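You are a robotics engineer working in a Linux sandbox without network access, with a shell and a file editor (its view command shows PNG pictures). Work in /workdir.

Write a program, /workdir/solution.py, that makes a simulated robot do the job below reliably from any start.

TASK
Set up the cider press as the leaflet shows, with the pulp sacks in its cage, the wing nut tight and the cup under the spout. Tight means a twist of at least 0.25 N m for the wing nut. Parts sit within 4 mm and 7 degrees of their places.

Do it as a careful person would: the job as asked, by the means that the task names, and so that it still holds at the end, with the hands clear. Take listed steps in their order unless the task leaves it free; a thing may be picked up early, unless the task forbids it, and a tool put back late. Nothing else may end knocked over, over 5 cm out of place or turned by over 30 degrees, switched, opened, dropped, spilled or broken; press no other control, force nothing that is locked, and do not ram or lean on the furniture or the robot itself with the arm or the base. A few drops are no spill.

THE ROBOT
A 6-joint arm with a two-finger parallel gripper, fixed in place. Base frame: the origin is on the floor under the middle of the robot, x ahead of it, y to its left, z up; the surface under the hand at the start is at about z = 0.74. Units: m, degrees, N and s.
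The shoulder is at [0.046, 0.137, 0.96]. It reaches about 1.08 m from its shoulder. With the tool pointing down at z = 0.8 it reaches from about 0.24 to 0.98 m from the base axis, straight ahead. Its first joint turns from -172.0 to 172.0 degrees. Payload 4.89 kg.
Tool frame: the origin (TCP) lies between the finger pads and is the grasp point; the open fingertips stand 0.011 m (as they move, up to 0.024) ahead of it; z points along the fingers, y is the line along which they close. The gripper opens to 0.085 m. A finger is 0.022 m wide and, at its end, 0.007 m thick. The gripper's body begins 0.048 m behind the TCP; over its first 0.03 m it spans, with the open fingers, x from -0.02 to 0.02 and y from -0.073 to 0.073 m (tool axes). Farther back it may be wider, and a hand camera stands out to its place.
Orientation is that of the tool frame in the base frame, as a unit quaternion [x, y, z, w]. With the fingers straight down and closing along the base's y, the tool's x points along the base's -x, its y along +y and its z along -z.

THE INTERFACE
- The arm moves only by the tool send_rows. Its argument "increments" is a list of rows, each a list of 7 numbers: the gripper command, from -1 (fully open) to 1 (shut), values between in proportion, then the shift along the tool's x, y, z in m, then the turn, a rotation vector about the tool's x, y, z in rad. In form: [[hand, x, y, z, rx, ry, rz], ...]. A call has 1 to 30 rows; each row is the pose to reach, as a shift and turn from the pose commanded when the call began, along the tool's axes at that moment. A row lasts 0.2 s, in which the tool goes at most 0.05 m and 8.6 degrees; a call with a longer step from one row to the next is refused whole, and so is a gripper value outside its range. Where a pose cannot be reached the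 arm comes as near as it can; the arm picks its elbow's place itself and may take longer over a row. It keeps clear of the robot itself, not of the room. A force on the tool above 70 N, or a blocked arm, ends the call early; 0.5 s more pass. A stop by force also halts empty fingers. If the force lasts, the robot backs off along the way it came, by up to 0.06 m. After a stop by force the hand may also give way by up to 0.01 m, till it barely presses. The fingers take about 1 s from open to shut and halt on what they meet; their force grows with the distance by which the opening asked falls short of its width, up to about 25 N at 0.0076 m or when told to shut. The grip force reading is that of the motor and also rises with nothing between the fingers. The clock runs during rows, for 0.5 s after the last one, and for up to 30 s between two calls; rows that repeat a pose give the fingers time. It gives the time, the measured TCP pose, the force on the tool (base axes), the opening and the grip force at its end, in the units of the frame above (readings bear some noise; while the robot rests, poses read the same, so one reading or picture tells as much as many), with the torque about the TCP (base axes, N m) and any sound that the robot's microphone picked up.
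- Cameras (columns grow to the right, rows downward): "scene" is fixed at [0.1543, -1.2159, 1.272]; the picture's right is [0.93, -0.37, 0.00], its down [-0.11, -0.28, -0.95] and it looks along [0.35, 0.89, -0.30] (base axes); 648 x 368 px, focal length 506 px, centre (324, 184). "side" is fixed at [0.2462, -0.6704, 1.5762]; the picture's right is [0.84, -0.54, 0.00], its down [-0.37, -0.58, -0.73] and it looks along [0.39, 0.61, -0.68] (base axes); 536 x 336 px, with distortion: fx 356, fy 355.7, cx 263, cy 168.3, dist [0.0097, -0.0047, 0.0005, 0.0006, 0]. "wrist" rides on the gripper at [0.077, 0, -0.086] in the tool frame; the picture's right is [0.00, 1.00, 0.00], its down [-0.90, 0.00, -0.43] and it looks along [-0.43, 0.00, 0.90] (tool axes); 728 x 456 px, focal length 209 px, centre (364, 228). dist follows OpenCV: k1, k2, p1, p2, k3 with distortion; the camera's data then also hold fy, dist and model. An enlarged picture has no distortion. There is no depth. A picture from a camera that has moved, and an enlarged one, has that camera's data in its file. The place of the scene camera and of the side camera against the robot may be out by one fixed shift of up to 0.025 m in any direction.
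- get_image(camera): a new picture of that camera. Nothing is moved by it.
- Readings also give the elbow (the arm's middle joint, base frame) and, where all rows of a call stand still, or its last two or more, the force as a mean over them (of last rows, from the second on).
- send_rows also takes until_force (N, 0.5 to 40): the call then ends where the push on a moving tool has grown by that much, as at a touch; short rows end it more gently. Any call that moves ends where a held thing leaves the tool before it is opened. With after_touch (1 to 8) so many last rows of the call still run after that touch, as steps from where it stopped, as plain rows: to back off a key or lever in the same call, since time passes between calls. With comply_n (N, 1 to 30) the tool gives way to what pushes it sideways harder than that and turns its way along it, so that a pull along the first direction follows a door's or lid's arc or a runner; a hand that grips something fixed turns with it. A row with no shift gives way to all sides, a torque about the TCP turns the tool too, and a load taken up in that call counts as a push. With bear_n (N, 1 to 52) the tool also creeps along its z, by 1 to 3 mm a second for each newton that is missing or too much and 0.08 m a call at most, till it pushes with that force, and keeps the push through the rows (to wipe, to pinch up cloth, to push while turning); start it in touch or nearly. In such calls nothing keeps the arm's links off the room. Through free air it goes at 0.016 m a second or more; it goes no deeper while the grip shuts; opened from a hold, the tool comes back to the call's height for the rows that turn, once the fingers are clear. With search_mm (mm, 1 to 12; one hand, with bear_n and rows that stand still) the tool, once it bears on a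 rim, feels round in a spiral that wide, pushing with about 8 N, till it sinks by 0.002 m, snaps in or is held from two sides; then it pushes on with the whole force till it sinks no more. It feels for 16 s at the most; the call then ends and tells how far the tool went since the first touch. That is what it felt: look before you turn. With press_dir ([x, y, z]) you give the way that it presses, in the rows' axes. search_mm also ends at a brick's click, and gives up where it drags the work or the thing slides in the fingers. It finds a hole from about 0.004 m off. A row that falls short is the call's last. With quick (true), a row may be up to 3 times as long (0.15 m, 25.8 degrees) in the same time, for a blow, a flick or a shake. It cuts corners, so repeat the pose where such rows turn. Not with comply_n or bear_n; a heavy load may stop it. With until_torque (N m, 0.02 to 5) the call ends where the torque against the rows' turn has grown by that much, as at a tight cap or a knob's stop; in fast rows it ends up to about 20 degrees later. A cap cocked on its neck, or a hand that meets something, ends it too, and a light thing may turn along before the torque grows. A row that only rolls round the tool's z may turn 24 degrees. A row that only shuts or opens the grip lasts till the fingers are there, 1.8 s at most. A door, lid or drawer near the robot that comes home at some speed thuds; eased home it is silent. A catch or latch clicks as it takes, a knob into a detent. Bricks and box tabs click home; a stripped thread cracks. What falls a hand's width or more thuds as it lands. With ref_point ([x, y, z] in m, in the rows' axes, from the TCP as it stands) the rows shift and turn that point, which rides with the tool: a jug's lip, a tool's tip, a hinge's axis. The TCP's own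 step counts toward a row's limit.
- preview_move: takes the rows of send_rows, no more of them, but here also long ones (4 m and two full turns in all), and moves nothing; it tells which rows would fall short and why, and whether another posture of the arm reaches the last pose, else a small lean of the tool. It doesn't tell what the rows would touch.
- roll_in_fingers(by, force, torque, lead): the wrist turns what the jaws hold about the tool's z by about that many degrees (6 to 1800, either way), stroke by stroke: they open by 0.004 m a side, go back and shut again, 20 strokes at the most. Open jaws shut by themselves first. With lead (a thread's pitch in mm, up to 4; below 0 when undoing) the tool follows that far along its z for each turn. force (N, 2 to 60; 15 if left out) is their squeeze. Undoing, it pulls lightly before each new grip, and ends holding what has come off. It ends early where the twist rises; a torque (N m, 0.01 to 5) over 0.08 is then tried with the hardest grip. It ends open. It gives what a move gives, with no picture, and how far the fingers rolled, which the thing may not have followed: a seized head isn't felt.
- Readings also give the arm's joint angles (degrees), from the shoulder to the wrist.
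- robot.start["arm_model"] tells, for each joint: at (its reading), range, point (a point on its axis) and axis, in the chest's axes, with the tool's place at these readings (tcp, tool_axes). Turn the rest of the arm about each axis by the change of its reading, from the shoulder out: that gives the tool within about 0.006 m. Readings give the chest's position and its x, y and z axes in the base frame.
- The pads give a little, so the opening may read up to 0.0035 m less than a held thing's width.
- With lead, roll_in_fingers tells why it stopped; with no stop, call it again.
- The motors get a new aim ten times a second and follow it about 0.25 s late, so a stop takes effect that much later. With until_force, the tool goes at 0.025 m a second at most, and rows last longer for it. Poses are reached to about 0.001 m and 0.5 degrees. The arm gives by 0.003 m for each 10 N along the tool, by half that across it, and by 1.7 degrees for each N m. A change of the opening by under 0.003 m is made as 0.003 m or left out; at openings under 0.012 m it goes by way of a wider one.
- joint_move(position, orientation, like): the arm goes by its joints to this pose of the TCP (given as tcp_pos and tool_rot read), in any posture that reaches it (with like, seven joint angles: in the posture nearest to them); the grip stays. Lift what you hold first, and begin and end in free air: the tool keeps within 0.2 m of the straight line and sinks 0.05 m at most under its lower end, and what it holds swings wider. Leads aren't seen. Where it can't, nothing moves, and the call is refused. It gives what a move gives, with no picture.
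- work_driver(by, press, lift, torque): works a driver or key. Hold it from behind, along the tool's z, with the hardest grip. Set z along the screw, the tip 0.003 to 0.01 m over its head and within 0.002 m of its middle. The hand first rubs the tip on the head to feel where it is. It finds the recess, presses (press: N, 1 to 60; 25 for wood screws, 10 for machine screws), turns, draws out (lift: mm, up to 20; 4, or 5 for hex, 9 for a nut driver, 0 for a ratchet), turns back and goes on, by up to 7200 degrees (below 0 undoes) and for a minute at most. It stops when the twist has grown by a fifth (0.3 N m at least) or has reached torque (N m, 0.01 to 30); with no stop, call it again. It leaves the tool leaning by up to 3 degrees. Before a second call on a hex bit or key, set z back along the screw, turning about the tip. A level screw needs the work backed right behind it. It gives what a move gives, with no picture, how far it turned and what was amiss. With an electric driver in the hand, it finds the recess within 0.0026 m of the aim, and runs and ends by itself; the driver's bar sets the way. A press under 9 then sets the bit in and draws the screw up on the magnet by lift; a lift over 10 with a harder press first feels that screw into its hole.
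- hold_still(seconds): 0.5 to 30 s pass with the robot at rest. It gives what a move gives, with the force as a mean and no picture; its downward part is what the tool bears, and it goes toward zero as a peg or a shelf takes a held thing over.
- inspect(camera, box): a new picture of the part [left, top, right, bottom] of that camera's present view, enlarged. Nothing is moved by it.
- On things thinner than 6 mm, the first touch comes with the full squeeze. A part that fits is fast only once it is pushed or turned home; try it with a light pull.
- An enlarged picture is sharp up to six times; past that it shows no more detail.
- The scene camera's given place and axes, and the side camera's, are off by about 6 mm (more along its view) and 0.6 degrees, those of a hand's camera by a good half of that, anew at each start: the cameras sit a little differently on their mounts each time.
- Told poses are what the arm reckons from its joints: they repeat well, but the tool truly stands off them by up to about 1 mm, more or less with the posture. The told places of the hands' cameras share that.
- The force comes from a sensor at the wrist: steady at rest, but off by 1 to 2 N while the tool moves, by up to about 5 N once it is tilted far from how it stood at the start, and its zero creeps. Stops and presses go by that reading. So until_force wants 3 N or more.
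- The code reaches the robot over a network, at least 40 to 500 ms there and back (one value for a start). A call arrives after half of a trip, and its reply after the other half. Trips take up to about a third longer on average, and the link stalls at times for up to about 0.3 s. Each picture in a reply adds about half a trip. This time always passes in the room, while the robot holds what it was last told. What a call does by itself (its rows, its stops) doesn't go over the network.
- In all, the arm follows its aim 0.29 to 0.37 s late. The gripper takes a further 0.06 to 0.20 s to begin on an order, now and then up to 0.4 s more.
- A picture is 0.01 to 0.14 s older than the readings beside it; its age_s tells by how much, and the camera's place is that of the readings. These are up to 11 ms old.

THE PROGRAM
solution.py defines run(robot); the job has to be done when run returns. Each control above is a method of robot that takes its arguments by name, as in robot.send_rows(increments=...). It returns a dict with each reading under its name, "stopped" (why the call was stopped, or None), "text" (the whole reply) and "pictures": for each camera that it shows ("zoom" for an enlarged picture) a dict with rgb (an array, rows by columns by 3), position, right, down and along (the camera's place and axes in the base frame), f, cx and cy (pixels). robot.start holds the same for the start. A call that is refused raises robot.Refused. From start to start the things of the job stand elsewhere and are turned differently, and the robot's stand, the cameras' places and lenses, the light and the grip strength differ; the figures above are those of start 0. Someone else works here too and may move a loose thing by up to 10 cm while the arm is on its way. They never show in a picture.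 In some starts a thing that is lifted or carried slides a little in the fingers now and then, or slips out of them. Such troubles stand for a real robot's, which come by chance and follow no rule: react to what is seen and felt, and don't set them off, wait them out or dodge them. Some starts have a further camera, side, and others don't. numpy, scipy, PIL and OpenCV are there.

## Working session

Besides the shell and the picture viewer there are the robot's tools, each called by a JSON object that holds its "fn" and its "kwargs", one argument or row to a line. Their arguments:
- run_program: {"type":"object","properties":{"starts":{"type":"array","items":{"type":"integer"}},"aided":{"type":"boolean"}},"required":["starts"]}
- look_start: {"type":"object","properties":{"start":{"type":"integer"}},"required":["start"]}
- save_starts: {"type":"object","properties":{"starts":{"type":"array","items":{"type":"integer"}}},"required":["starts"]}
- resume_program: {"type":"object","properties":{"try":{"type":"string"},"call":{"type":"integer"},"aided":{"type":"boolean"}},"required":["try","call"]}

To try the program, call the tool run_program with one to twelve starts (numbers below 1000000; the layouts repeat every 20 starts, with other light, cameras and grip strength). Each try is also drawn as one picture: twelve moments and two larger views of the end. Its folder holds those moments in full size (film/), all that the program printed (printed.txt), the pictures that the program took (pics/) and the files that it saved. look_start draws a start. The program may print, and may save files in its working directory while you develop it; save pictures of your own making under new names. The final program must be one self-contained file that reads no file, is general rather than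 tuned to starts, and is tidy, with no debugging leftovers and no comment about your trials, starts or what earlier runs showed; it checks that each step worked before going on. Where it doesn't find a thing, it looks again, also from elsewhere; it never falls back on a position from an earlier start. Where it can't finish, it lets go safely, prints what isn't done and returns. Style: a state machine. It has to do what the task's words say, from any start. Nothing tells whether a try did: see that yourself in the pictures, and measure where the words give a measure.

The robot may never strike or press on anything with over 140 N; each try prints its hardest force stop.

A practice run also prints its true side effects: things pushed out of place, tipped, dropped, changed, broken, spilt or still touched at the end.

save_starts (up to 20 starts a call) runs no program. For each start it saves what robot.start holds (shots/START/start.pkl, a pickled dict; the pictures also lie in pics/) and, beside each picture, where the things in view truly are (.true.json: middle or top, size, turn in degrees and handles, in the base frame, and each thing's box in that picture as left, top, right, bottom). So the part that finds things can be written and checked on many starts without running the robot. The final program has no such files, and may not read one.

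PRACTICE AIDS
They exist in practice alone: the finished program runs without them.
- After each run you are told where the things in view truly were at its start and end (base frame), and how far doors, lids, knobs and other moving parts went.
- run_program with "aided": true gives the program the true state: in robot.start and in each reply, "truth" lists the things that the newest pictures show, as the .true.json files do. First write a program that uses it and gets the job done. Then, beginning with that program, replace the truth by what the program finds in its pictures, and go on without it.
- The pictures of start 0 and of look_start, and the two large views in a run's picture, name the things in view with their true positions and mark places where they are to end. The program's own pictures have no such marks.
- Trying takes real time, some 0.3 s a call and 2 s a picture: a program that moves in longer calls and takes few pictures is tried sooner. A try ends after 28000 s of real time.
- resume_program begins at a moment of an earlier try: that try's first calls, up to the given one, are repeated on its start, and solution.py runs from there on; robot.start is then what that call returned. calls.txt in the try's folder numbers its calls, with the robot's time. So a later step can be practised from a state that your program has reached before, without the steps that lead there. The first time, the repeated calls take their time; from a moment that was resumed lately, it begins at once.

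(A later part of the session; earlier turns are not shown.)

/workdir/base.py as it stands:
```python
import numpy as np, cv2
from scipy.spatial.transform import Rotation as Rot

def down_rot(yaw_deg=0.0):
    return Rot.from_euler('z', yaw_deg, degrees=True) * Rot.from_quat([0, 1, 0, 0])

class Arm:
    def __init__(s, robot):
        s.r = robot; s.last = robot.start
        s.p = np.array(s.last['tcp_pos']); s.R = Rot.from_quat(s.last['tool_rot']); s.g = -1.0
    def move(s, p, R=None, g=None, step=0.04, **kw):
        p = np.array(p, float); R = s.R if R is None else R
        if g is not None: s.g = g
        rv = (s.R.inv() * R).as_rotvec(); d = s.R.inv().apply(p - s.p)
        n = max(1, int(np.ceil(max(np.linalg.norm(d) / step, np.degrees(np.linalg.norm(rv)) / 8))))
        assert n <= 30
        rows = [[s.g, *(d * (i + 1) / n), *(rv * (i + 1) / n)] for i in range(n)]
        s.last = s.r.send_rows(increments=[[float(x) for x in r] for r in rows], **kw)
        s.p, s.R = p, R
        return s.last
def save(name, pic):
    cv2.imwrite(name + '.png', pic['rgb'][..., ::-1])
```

View /workdir/v/a.png

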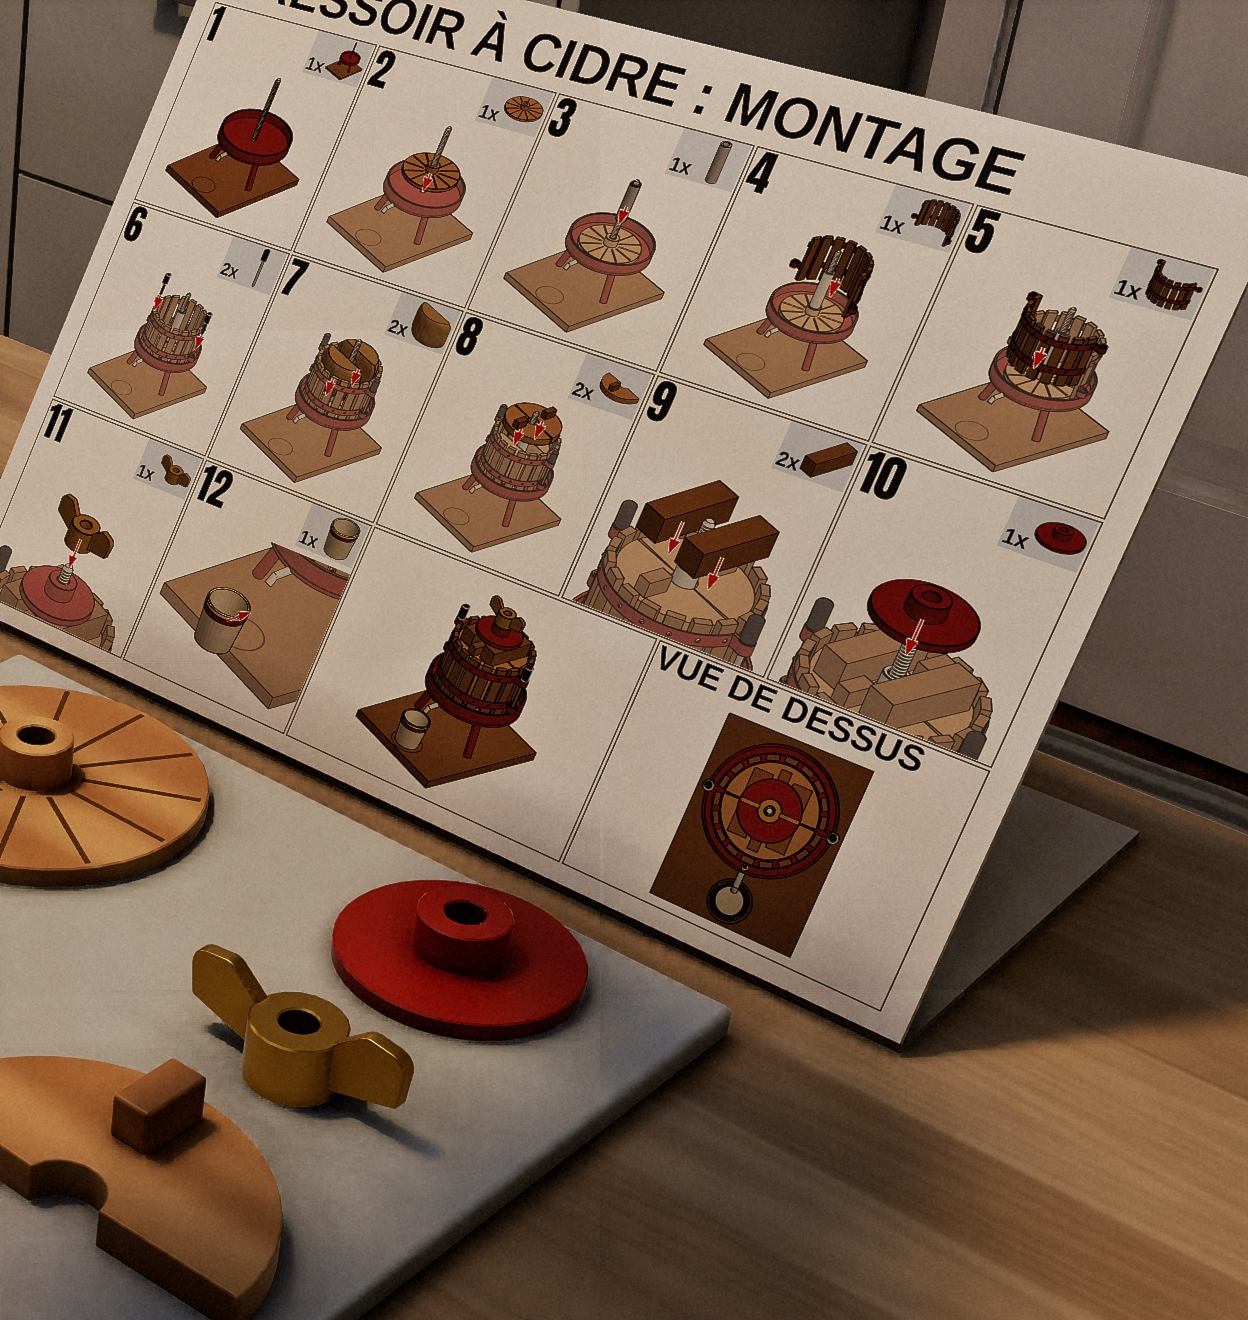

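```bash
cd /workdir; cat >> base.py <<'EOF'
def project(pic, P):
    d = np.asarray(P, float) - pic['position']
    z = d @ pic['along']
    return np.stack([pic['cx'] + pic['f'] * (d @ pic['right']) / z, pic['cy'] + pic['f'] * (d @ pic['down']) / z], -1)
CAM_P = np.array([0.077, 0, -0.086]); CAM_R = np.array([[0, 1, 0], [-0.9025, 0, -0.4307], [-0.4307, 0, 0.9025]])
def wrist_cam(a):
    R = Rot.from_quat(a.last['tool_rot']); p = np.array(a.last['tcp_pos'])
    return dict(position=p + R.apply(CAM_P), right=R.apply(CAM_R[0]), down=R.apply(CAM_R[1]), along=R.apply(CAM_R[2]), f=209., cx=364., cy=228.)
def zoom(a, P, radius):
    c = wrist_cam(a); u, v = project(c, P); z = (np.array(P) - c['position']) @ c['along']
    h = max(38, radius * 209 / z); w = h * 728 / 456
    u = np.clip(u, w, 728 - w); v = np.clip(v, h, 456 - h)
    return a.r.inspect(camera='wrist', box=[float(u - w), float(v - h), float(u + w), float(v + h)])['pictures']['zoom']
def aim(a, P, dist, yaw, pitch, up=12):
    """camera looks at P; pitch = lean of the line of sight from straight down, toward the tool's -x"""
    R = down_rot(yaw) * Rot.from_euler('y', -(pitch - (25.5 - up)), degrees=True)
    v = R.apply([-np.sin(np.radians(25.5 - up)), 0, np.cos(np.radians(25.5 - up))])
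    p = np.array(P) - v * dist - R.apply(CAM_P)
    return p, R
EOF
cat base.py > solution.py; cat >> solution.py <<'EOF'
def run(robot):
    a = Arm(robot)
    def look(name,P,dist,yaw,pitch,rad,safe=1.08):
        p,R=aim(a,P,dist,yaw,pitch)
        if a.p[2]<safe: a.move([*a.p[:2],safe])
        a.move([*p[:2],max(safe,p[2])],R); a.move(p,R); robot.hold_still(seconds=0.5)
        pic=zoom(a,P,rad); save(name,pic); print(name,p.round(3),a.last['stopped'],a.last['tcp_pos'],pic['f'])
        import pickle; pickle.dump(pic,open(name+'.pkl','wb'))
    look('top',[0.87,-0.31,0.78],0.2,0,45,0.05)
    look('s9',[0.91,-0.23,0.86],0.2,0,45,0.05)
    look('disc',[0.755,-0.11,0.76],0.25,0,0,0.075)
    look('disc2',[0.755,-0.11,0.76],0.25,0,50,0.05)
    look('plank',[0.614,-0.278,0.76],0.2,0,0,0.05)
    look('plank2',[0.614,-0.278,0.76],0.25,0,50,0.05)
    look('nut',[0.69,-0.28,0.77],0.2,0,0,0.03)
    look('nut2',[0.69,-0.28,0.77],0.25,0,50,0.03)
    look('plate',[0.78,-0.28,0.77],0.2,0,0,0.03)
    look('stand',[0.68,0.095,0.83],0.33,0,0,0.1)
    look('stand2',[0.68,0.095,0.87],0.35,0,50,0.1)
    look('cup',[0.625,0.26,0.78],0.25,0,0,0.03)
    look('cup2',[0.625,0.26,0.78],0.25,0,40,0.03)
    look('pin',[0.775,0.258,0.8],0.25,0,0,0.03)
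    look('pin2',[0.775,0.258,0.8],0.28,-60,45,0.05)
    look('hi',[0.652,0.44,0.82],0.25,0,0,0.06)
    look('lo',[0.769,0.44,0.82],0.25,0,0,0.06)
    look('hi2',[0.652,0.44,0.80],0.3,0,55,0.07)
    look('hi3',[0.70,0.44,0.80],0.33,80,55,0.07)
    look('sack',[0.524,0.324,0.79],0.25,0,0,0.06)
    look('sack2',[0.484,0.484,0.78],0.25,0,45,0.05)
EOF
```

```text
(no output)
```

{"fn": "run_program", "kwargs": {
  "starts": [4]
}}

```text
start 4: the program ran to its end; ended at 152 s after 105 calls; force stops 0; side effects: none; picture: runs/004_start4/film.png
truly, at the start (base frame, m): cider press stand middle [0.65, 0.095, 0.863], turned -90.0 degrees; drain disc middle [0.755, -0.11, 0.764], turned -90.0 degrees; spindle sleeve middle [0.712, 0.28, 0.794], turned 2.0 degrees; low eyed cage half middle [0.769, 0.44, 0.802], turned -90.0 degrees; high eyed cage half middle [0.652, 0.44, 0.802], turned -90.0 degrees; cage pin middle [0.8, 0.258, 0.798], turned -90.0 degrees; apple pulp sack middle [0.484, 0.484, 0.775], turned 85.0 degrees; half moon plank middle [0.614, -0.112, 0.767], turned -90.0 degrees; pressing block middle [0.534, -0.112, 0.765], turned 0.0 degrees; cage pin middle [0.75, 0.258, 0.798], turned -90.0 degrees; apple pulp sack middle [0.524, 0.324, 0.787], turned -176.0 degrees; half moon plank middle [0.614, -0.278, 0.767], turned -90.0 degrees; pressing block middle [0.492, -0.281, 0.762], turned 124.0 degrees; thrust plate middle [0.78, -0.28, 0.763], turned -90.0 degrees; cider cup middle [0.625, 0.26, 0.776], turned -90.0 degrees; wing nut middle [0.69, -0.28, 0.768], turned -90.0 degrees
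truly, at the end (base frame, m): cider press stand middle [0.65, 0.095, 0.863], turned -90.0 degrees; drain disc middle [0.755, -0.11, 0.764], turned -90.0 degrees; spindle sleeve middle [0.712, 0.28, 0.794], turned 2.0 degrees; low eyed cage half middle [0.769, 0.44, 0.802], turned -90.0 degrees; high eyed cage half middle [0.652, 0.44, 0.802], turned -90.0 degrees; cage pin middle [0.8, 0.258, 0.798], turned -90.0 degrees; apple pulp sack middle [0.484, 0.484, 0.775], turned 85.0 degrees; half moon plank middle [0.614, -0.112, 0.767], turned -90.0 degrees; pressing block middle [0.534, -0.112, 0.765], turned 0.0 degrees; cage pin middle [0.75, 0.258, 0.798], turned -90.0 degrees; apple pulp sack middle [0.524, 0.324, 0.787], turned -176.0 degrees; half moon plank middle [0.614, -0.278, 0.767], turned -90.0 degrees; pressing block middle [0.492, -0.281, 0.762], turned 124.0 degrees; thrust plate middle [0.78, -0.28, 0.763], turned -90.0 degrees; cider cup middle [0.625, 0.26, 0.776], turned -90.0 degrees; wing nut middle [0.69, -0.28, 0.768], turned -90.0 degrees
top [ 0.839 -0.31   0.888] None [0.8386, -0.3107, 0.8892] 895.0
s9 [ 0.879 -0.23   0.968] None [0.8784, -0.2298, 0.9691] 895.9
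disc [ 0.81  -0.11   0.908] None [0.8091, -0.1105, 0.909] 745.2
disc2 [ 0.677 -0.11   0.897] None [0.6761, -0.1105, 0.8976] 1116.5
plank [ 0.669 -0.278  0.858] None [0.668, -0.2783, 0.8589] 895.9
plank2 [ 0.536 -0.278  0.897] None [0.5349, -0.278, 0.8978] 1118.8
nut [ 0.745 -0.28   0.868] None [0.744, -0.2802, 0.8689] 1254.2
nut2 [ 0.612 -0.28   0.907] None [0.6107, -0.28, 0.908] 1253.5
plate [ 0.835 -0.28   0.868] None [0.8301, -0.2799, 0.8691] 1253.5
stand [0.735 0.095 1.058] None [0.7143, 0.0953, 1.0493] 708.7
stand2 [0.525 0.095 1.072] None [0.5045, 0.0949, 1.0457] 776.8
cup [0.68  0.26  0.928] None [0.6707, 0.2598, 0.9153] 1253.5
cup2 [0.572 0.26  0.929] None [0.5636, 0.2597, 0.9068] 1254.2
pin [0.83  0.258 0.948] None [0.8181, 0.2581, 0.9481] 1253.5
pin2 [0.731 0.334 0.965] None [0.7192, 0.3333, 0.956] 1231.5
hi [0.707 0.44  0.968] None [0.6948, 0.4401, 0.9567] 871.3
lo [0.824 0.44  0.968] None [0.7516, 0.4387, 0.9619] 955.9
hi2 [0.521 0.44  0.959] None [0.4519, 0.4398, 0.9246] 1104.3
hi3 [0.673 0.287 0.976] None [0.6012, 0.2863, 0.955] 1065.7
sack [0.579 0.324 0.938] None [0.5108, 0.3238, 0.9097] 870.5
sack2 [0.418 0.484 0.924] None [0.3516, 0.4835, 0.8807] 1252.5
```

```bash
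cd /workdir; ls runs/004_start4 | tr '\n' ' '; cat > mont.py <<'EOF'
import cv2,numpy as np,sys
def mont(files,out,cols=2,w=None):
    ims=[cv2.imread(x) if isinstance(x,str) else x for x in files]
    h0,w0=ims[0].shape[:2]
    if w: h0,w0=int(h0*w/w0),w
    ims=[cv2.resize(i,(w0,h0),interpolation=cv2.INTER_AREA) for i in ims]
    while len(ims)%cols: ims.append(ims[0]*0)
    cv2.imwrite(out,np.vstack([np.hstack(ims[i:i+cols]) for i in range(0,len(ims),cols)]))
if __name__=='__main__':
    mont(sys.argv[3:],'v/a.png',int(sys.argv[1]),int(sys.argv[2]) or None)
EOF
cd runs/004_start4; python3 -c "
import sys;sys.path.insert(0,'/workdir')
from mont import mont
mont([x+'.png' for x in 'top s9 disc disc2 plank plank2'.split()],'/workdir/v/a.png')
mont([x+'.png' for x in 'nut nut2 plate stand stand2 cup2'.split()],'/workdir/v/b.png')
mont([x+'.png' for x in 'pin pin2 hi lo hi2 hi3 sack sack2'.split()],'/workdir/v/c.png')
"
```

```text
calls.txt cup.pkl cup.png cup2.pkl cup2.png disc.pkl disc.png disc2.pkl disc2.png film film.png hi.pkl hi.png hi2.pkl hi2.png hi3.pkl hi3.png lo.pkl lo.png nut.pkl nut.png nut2.pkl nut2.png pics pin.pkl pin.png pin2.pkl pin2.png plank.pkl plank.png plank2.pkl plank2.png plate.pkl plate.png printed.txt s9.pkl s9.png sack.pkl sack.png sack2.pkl sack2.png solution.py stand.pkl stand.png stand2.pkl stand2.png top.pkl top.png 
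```

View /workdir/v/a.png

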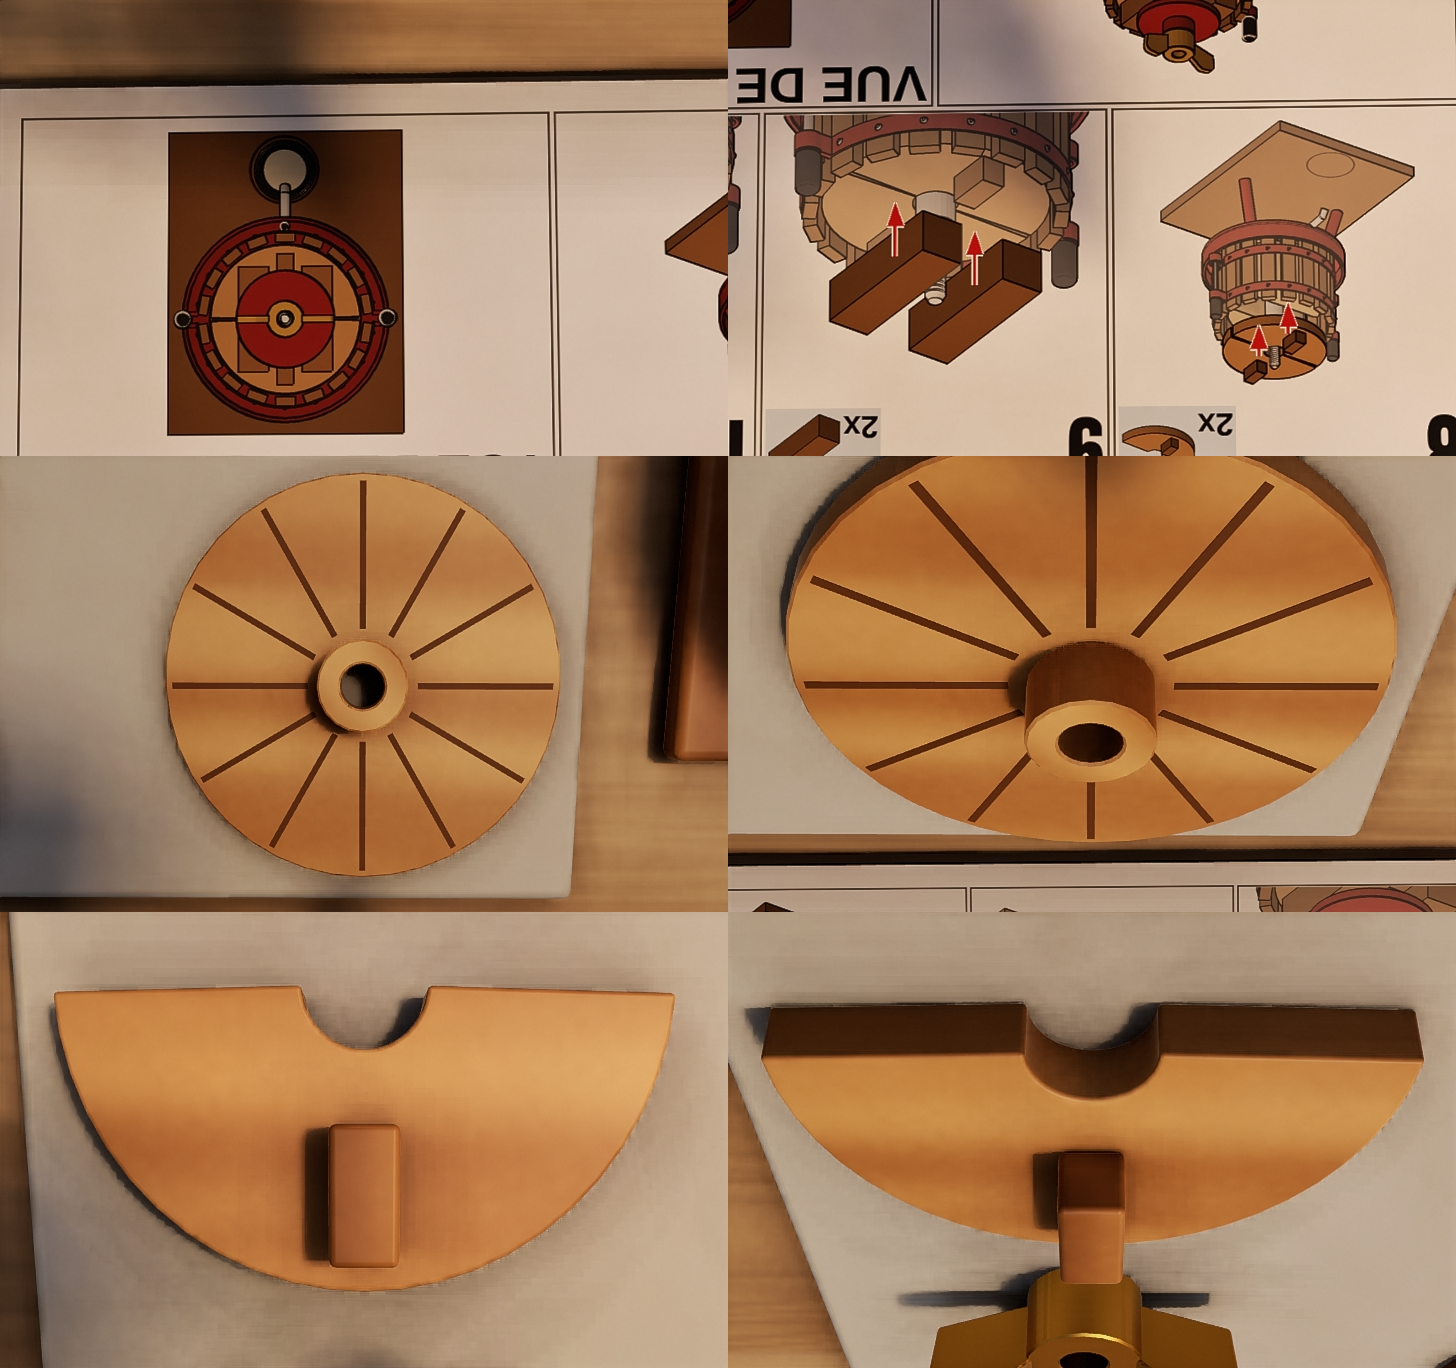

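View /workdir/v/b.png

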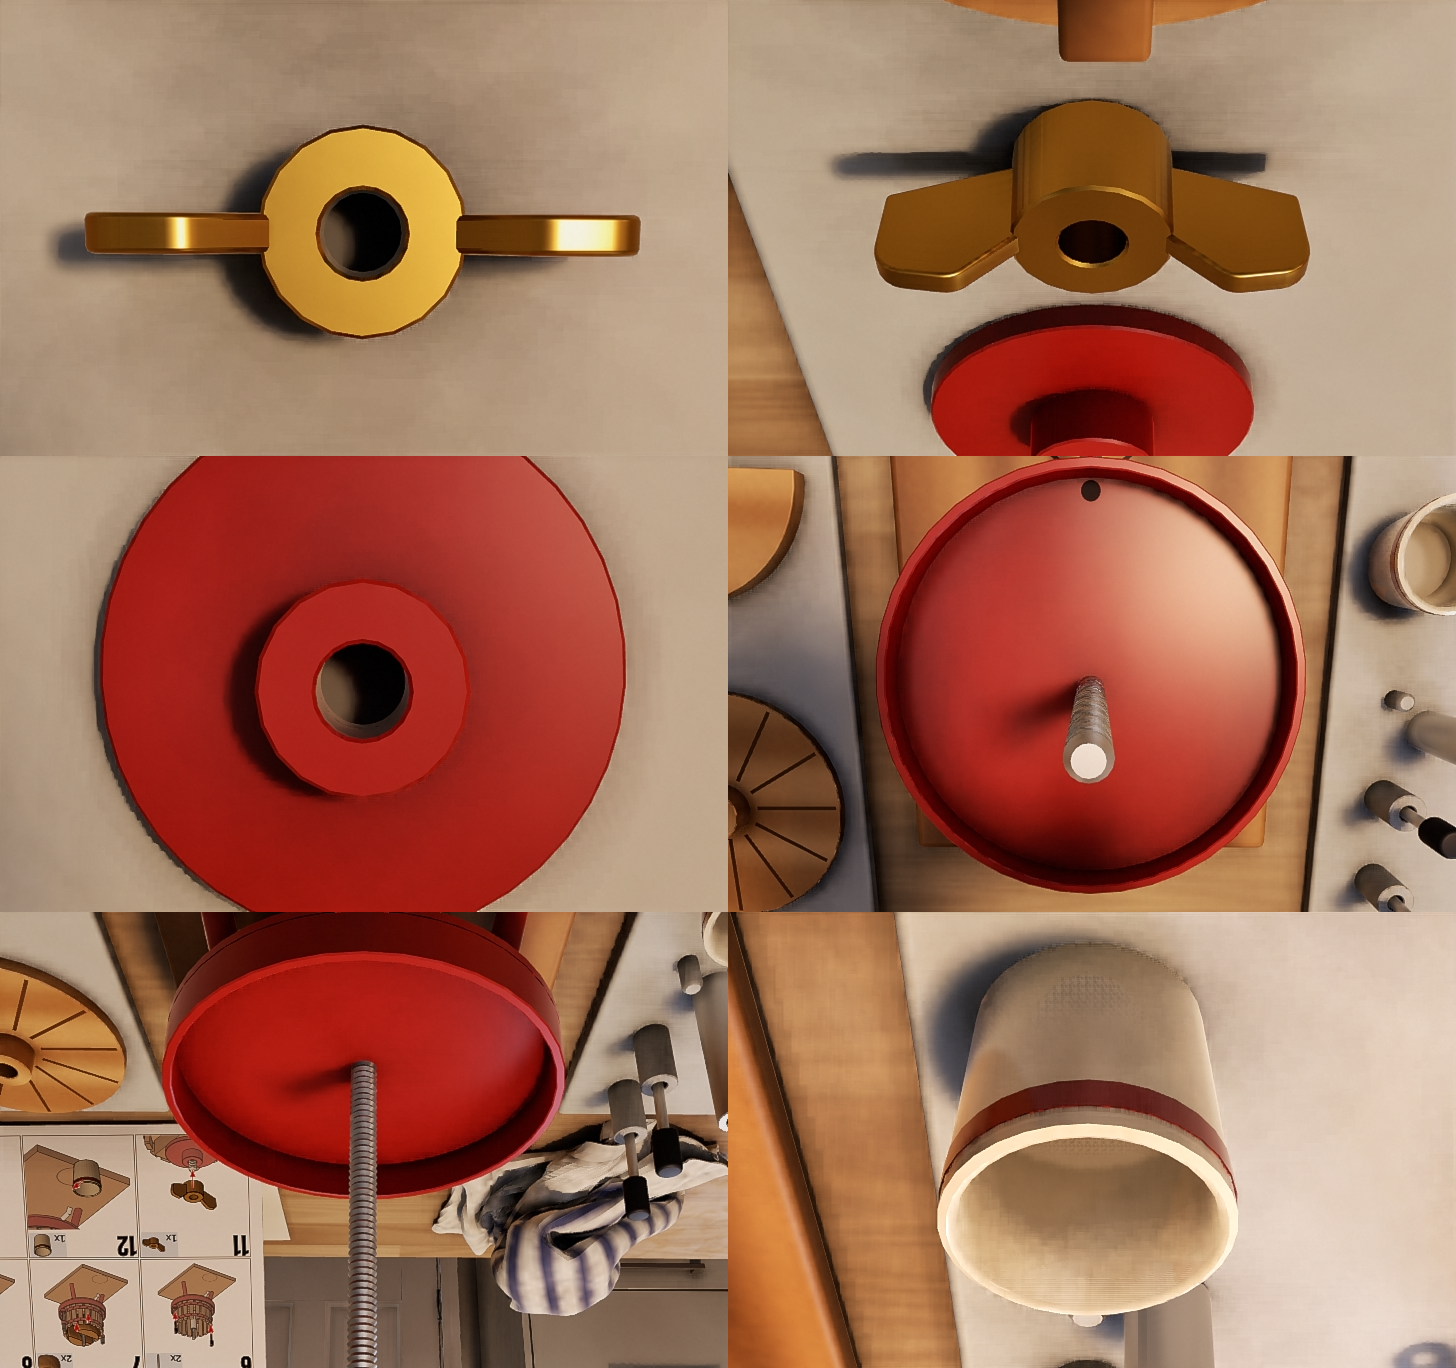

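View /workdir/v/c.png

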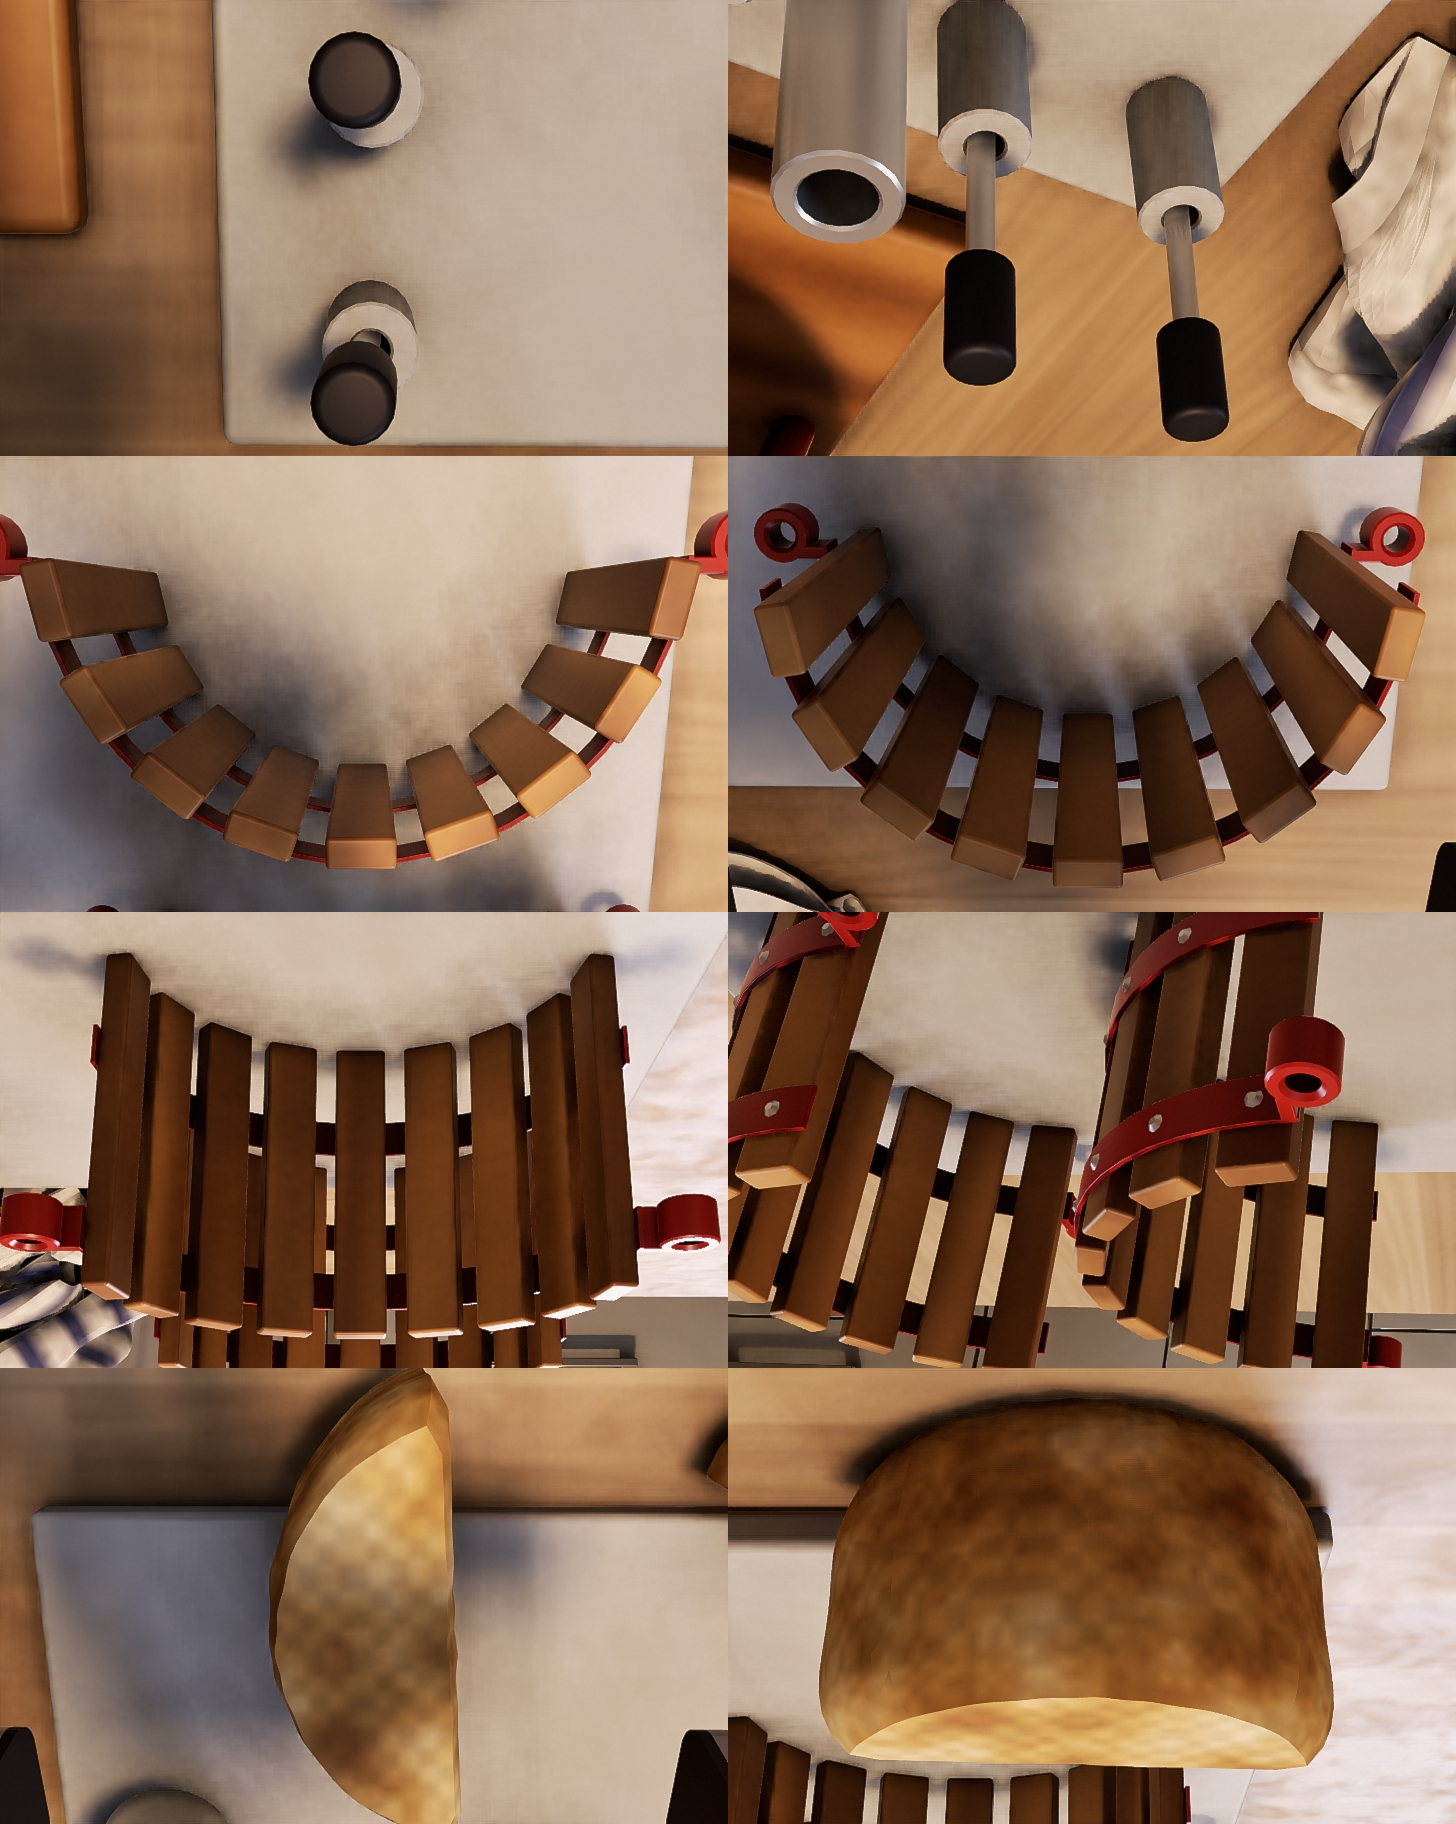

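```bash
cd /workdir; cat > tr.py <<'EOF'
import json,pickle
def truth(s):
    th={}
    for c in ['scene','wrist','side']:
        try: t=json.load(open(f'/workdir/shots/{s}/pics/000_{c}.true.json'))
        except: continue
        for x in t['things']: th[(x['name'],tuple(x['centre']))]=x
    return [th[k] for k in sorted(th)]
EOF
python3 -c "
from tr import *
T={s:truth(s) for s in range(20)}
names=sorted({x['name'] for x in T[0]})
st={s:[x for x in T[s] if 'stand' in x['name']][0] for s in T}
for n in names:
    print(n, {tuple(x['size']) for s in T for x in T[s] if x['name']==n})
    out=[]
    for s in T:
        o=st[s]['centre'] if 'stand' not in n else [0,0,0]
        out.append(f'{s}:'+'|'.join('%d,%d,%d y%d%s'%(round((x['centre'][0]-o[0])*1000),round((x['centre'][1]-o[1])*1000),round(x['centre'][2]*1000),x['yaw'],(' T%d'%x['tilt']) if x['tilt'] else '') for x in T[s] if x['name']==n))
    print('  '+'  '.join(out))
"
```

```text
apple pulp sack {(0.113, 0.046, 0.07)}
  0:-226,167,763 y-65 T90|-213,381,780 y3 T11  1:-183,305,775 y75|-103,228,787 y-90  2:-190,432,781 y-8 T13|-162,218,785 y-13 T13  3:-130,409,787 y57|-123,176,787 y-80  4:-166,389,775 y85|-126,229,787 y-176  5:-213,234,763 y57 T90|-190,332,782 y-29 T8  6:-214,370,775 y-93|-147,165,787 y-30  7:-213,345,775 y-11|-166,173,783 y-160 T10  8:-172,231,783 y-27 T9|-127,422,787 y13  9:-177,470,763 y-116 T90|-102,230,787 y-93  10:-200,356,780 y11 T13|-144,221,787 y-45  11:-137,391,787 y128|-103,228,787 y-90  12:-148,450,787 y-35|-133,189,787 y178  13:-181,403,775 y-58|-173,184,782 y-156 T9  14:-183,356,775 y-87|-163,185,783 y-124 T11  15:-133,422,787 y-164|-123,211,787 y116  16:-179,443,783 y-32 T9|-122,199,787 y-110  17:-197,222,763 y-99 T90|-190,397,775 y-21  18:-202,467,763 y56 T90|-158,182,784 y-29 T11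  19:-231,203,763 y-67 T90|-206,368,782 y2 T8
cage pin {(0.014, 0.014, 0.092)}
  0:83,176,798 y-87 T2|133,179,798 y-87 T2  1:100,163,798 y-90 T2|150,163,798 y-90 T2  2:88,155,798 y-90 T2|138,155,798 y-90 T2  3:100,163,798 y-90 T2|150,163,798 y-90 T2  4:100,163,798 y-90 T2|150,163,798 y-90 T2  5:101,172,798 y-85 T2|151,176,798 y-85 T2  6:80,156,798 y-90 T2|130,156,798 y-90 T2  7:99,163,798 y-90 T2|149,163,798 y-90 T2  8:97,159,798 y-90 T2|147,159,798 y-90 T2  9:97,156,798 y-93 T2|147,154,798 y-93 T2  10:88,157,798 y-90 T2|138,157,798 y-90 T2  11:99,163,798 y-90 T2|149,163,798 y-90 T2  12:93,174,798 y-87 T2|143,177,798 y-87 T2  13:99,163,798 y-90 T2|149,163,798 y-90 T2  14:101,151,798 y-89 T2|151,152,798 y-89 T2  15:97,178,798 y-88 T2|147,179,798 y-88 T2  16:100,176,798 y-88 T2|150,178,798 y-88 T2  17:97,162,798 y-90 T2|147,162,798 y-90 T2  18:99,163,798 y-90 T2|149,163,798 y-90 T2  19:72,157,798 y-90 T2|123,157,798 y-90 T2
cider cup {(0.052, 0.049, 0.048)}
  0:-28,191,776 y19  1:-17,148,776 y-47  2:-36,157,776 y-90  3:-25,165,776 y-90  4:-25,165,776 y-90  5:-18,170,776 y-123  6:-34,175,776 y59  7:-25,165,776 y-90  8:-13,173,776 y70  9:27,194,776 y-23  10:8,146,776 y-87  11:-25,165,776 y-90  12:-16,200,776 y177  13:-26,181,776 y-159  14:50,212,776 y14  15:-6,163,776 y18  16:-11,212,776 y-81  17:-27,164,776 y-90  18:-25,165,776 y-90  19:-52,159,776 y-90
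cider press stand {(0.2, 0.26, 0.247)}
  0:661,45,863 y-91  1:750,145,863 y-90  2:611,53,863 y-90  3:600,145,863 y-90  4:650,95,863 y-90  5:600,95,863 y-90  6:620,152,863 y-90  7:650,45,863 y-90  8:602,-1,863 y-89  9:650,95,863 y-90  10:711,1,863 y-91  11:600,145,863 y-90  12:614,101,863 y-93  13:750,-5,863 y-90  14:700,145,863 y-90  15:700,145,863 y-90  16:700,-5,863 y-90  17:602,46,863 y-88  18:700,-5,863 y-90  19:627,1,863 y-90
drain disc {(0.129, 0.129, 0.024)}
  0:94,-206,764 y-90  1:105,-205,764 y-90  2:74,-188,764 y-178  3:105,-205,764 y-90  4:105,-205,764 y-90  5:103,-227,764 y-168  6:85,-212,764 y-90  7:105,-205,764 y-90  8:103,-209,764 y-90  9:105,-205,764 y-90  10:94,-211,764 y-90  11:105,-205,764 y-90  12:91,-211,764 y-90  13:82,-186,764 y5  14:91,-198,764 y-173  15:105,-205,764 y-90  16:79,-217,764 y94  17:103,-206,764 y-90  18:105,-205,764 y-90  19:78,-211,764 y-90
half moon plank {(0.127, 0.063, 0.03)}
  0:-48,-373,767 y-90|-48,-207,767 y-90  1:-60,-428,767 y103|-36,-207,767 y-90  2:-47,-381,767 y-90|-47,-215,767 y-90  3:-48,-415,767 y69|-36,-207,767 y-90  4:-36,-373,767 y-90|-36,-207,767 y-90  5:-36,-373,767 y-90|-36,-207,767 y-90  6:-56,-380,767 y-90|-56,-214,767 y-90  7:-40,-424,767 y83|-36,-207,767 y-90  8:-41,-361,767 y98|-38,-211,767 y-90  9:-36,-373,767 y-90|-36,-207,767 y-90  10:-47,-379,767 y-90|-47,-213,767 y-90  11:-36,-373,767 y-90|-36,-207,767 y-90  12:-50,-379,767 y-90|-50,-213,767 y-90  13:-36,-373,767 y-90|-36,-207,767 y-90  14:-47,-425,767 y67|-36,-207,767 y-90  15:-36,-373,767 y-90|-36,-207,767 y-90  16:-36,-373,767 y-90|-36,-207,767 y-90  17:-87,-366,767 y56|-38,-208,767 y-90  18:-45,-348,767 y-90|-36,-207,767 y-90  19:-63,-213,767 y-90|-58,-358,767 y81
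high eyed cage half {(0.19, 0.084, 0.1)}
  0:-24,353,802 y-87  1:-20,404,802 y64  2:-9,337,802 y-90  3:2,345,802 y-90  4:2,345,802 y-90  5:-12,344,802 y-85  6:-18,338,802 y-90  7:2,345,802 y-90  8:0,341,802 y-90  9:8,342,802 y-93  10:-9,339,802 y-90  11:8,391,802 y-92  12:-13,351,802 y-87  13:2,345,802 y-90  14:-27,402,802 y-93  15:-7,356,802 y-88  16:-5,353,802 y-88  17:0,344,802 y-90  18:-21,402,802 y99  19:-45,353,802 y88
low eyed cage half {(0.19, 0.084, 0.1)}
  0:93,359,802 y-87  1:119,345,802 y-90  2:114,292,802 y-80  3:163,396,800 y178 T9  4:119,345,802 y-90  5:125,404,802 y107  6:99,338,802 y-90  7:119,345,802 y-90  8:117,341,802 y-90  9:125,337,802 y-93  10:108,339,802 y-90  11:119,345,802 y-90  12:104,356,802 y-87  13:119,345,802 y-90  14:121,383,802 y75  15:110,360,802 y-88  16:112,358,802 y-88  17:117,344,802 y-90  18:119,345,802 y-90  19:94,391,802 y83
pressing block {(0.026, 0.09, 0.026)}
  0:-175,-339,760 y-36 T12|-127,-207,765 y0  1:-193,-424,753 y137|-116,-207,765 y0  2:-137,-469,763 y-42 T14|-127,-215,765 y0  3:-176,-279,753 y18|-116,-207,765 y0  4:-158,-376,762 y124 T12|-116,-207,765 y0  5:-129,-454,764 y-153 T15|-116,-207,765 y0  6:-234,-331,753 y-100|-136,-214,765 y0  7:-197,-295,753 y107|-116,-207,765 y0  8:-118,-211,765 y0|-110,-350,765 y176  9:-210,-311,753 y-18|-116,-207,765 y0  10:-220,-347,753 y28|-127,-213,765 y0  11:-215,-263,753 y-88|-116,-207,765 y0  12:-202,-437,753 y-153|-130,-213,765 y0  13:-194,-344,753 y-131|-116,-207,765 y0  14:-160,-372,753 y179|-116,-207,765 y0  15:-132,-317,765 y65|-116,-207,765 y0  16:-156,-405,753 y180|-116,-207,765 y0  17:-201,-398,753 y147|-118,-208,765 y0  18:-189,-312,753 y113|-116,-207,765 y0  19:-233,-331,753 y-33|-143,-213,765 y0
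spindle sleeve {(0.022, 0.022, 0.084)}
  0:46,231,794 y112  1:-1,236,794 y107  2:16,181,794 y168  3:77,306,794 y23  4:62,185,794 y2  5:98,249,794 y-1  6:-139,240,794 y177  7:137,215,794 y-102  8:69,219,794 y-83  9:113,214,794 y10  10:88,220,794 y-4  11:128,207,794 y-15  12:101,227,794 y175  13:-78,248,794 y-179  14:112,205,794 y65  15:74,219,794 y-79  16:63,211,794 y-67  17:58,205,794 y1  18:78,209,794 y42  19:89,197,794 y156
thrust plate {(0.084, 0.08, 0.022)}
  0:111,-472,759 y-54 T11  1:136,-427,763 y180  2:119,-383,763 y-90  3:130,-375,763 y-90  4:130,-375,763 y-90  5:122,-468,759 y-112 T12  6:118,-469,761 y-100 T14  7:130,-375,763 y-90  8:128,-379,763 y-90  9:122,-339,763 y-111  10:119,-381,763 y-90  11:131,-425,763 y-65  12:116,-381,763 y-90  13:126,-457,762 y-53 T15  14:131,-328,763 y176  15:138,-384,763 y5  16:128,-404,763 y110  17:127,-347,763 y-100  18:130,-375,763 y-90  19:103,-381,763 y-90
wing nut {(0.083, 0.032, 0.032)}
  0:19,-426,768 y91  1:40,-375,768 y-90  2:29,-383,768 y-90  3:38,-419,768 y-85  4:40,-375,768 y-90  5:40,-375,768 y-90  6:20,-382,768 y-90  7:40,-375,768 y-90  8:42,-337,768 y-71  9:40,-375,768 y-90  10:29,-381,768 y-90  11:40,-375,768 y-90  12:26,-381,768 y-90  13:29,-325,768 y86  14:40,-375,768 y-90  15:40,-375,768 y-90  16:40,-375,768 y-90  17:28,-430,768 y93  18:40,-375,768 y-90  19:13,-381,768 y-90
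```

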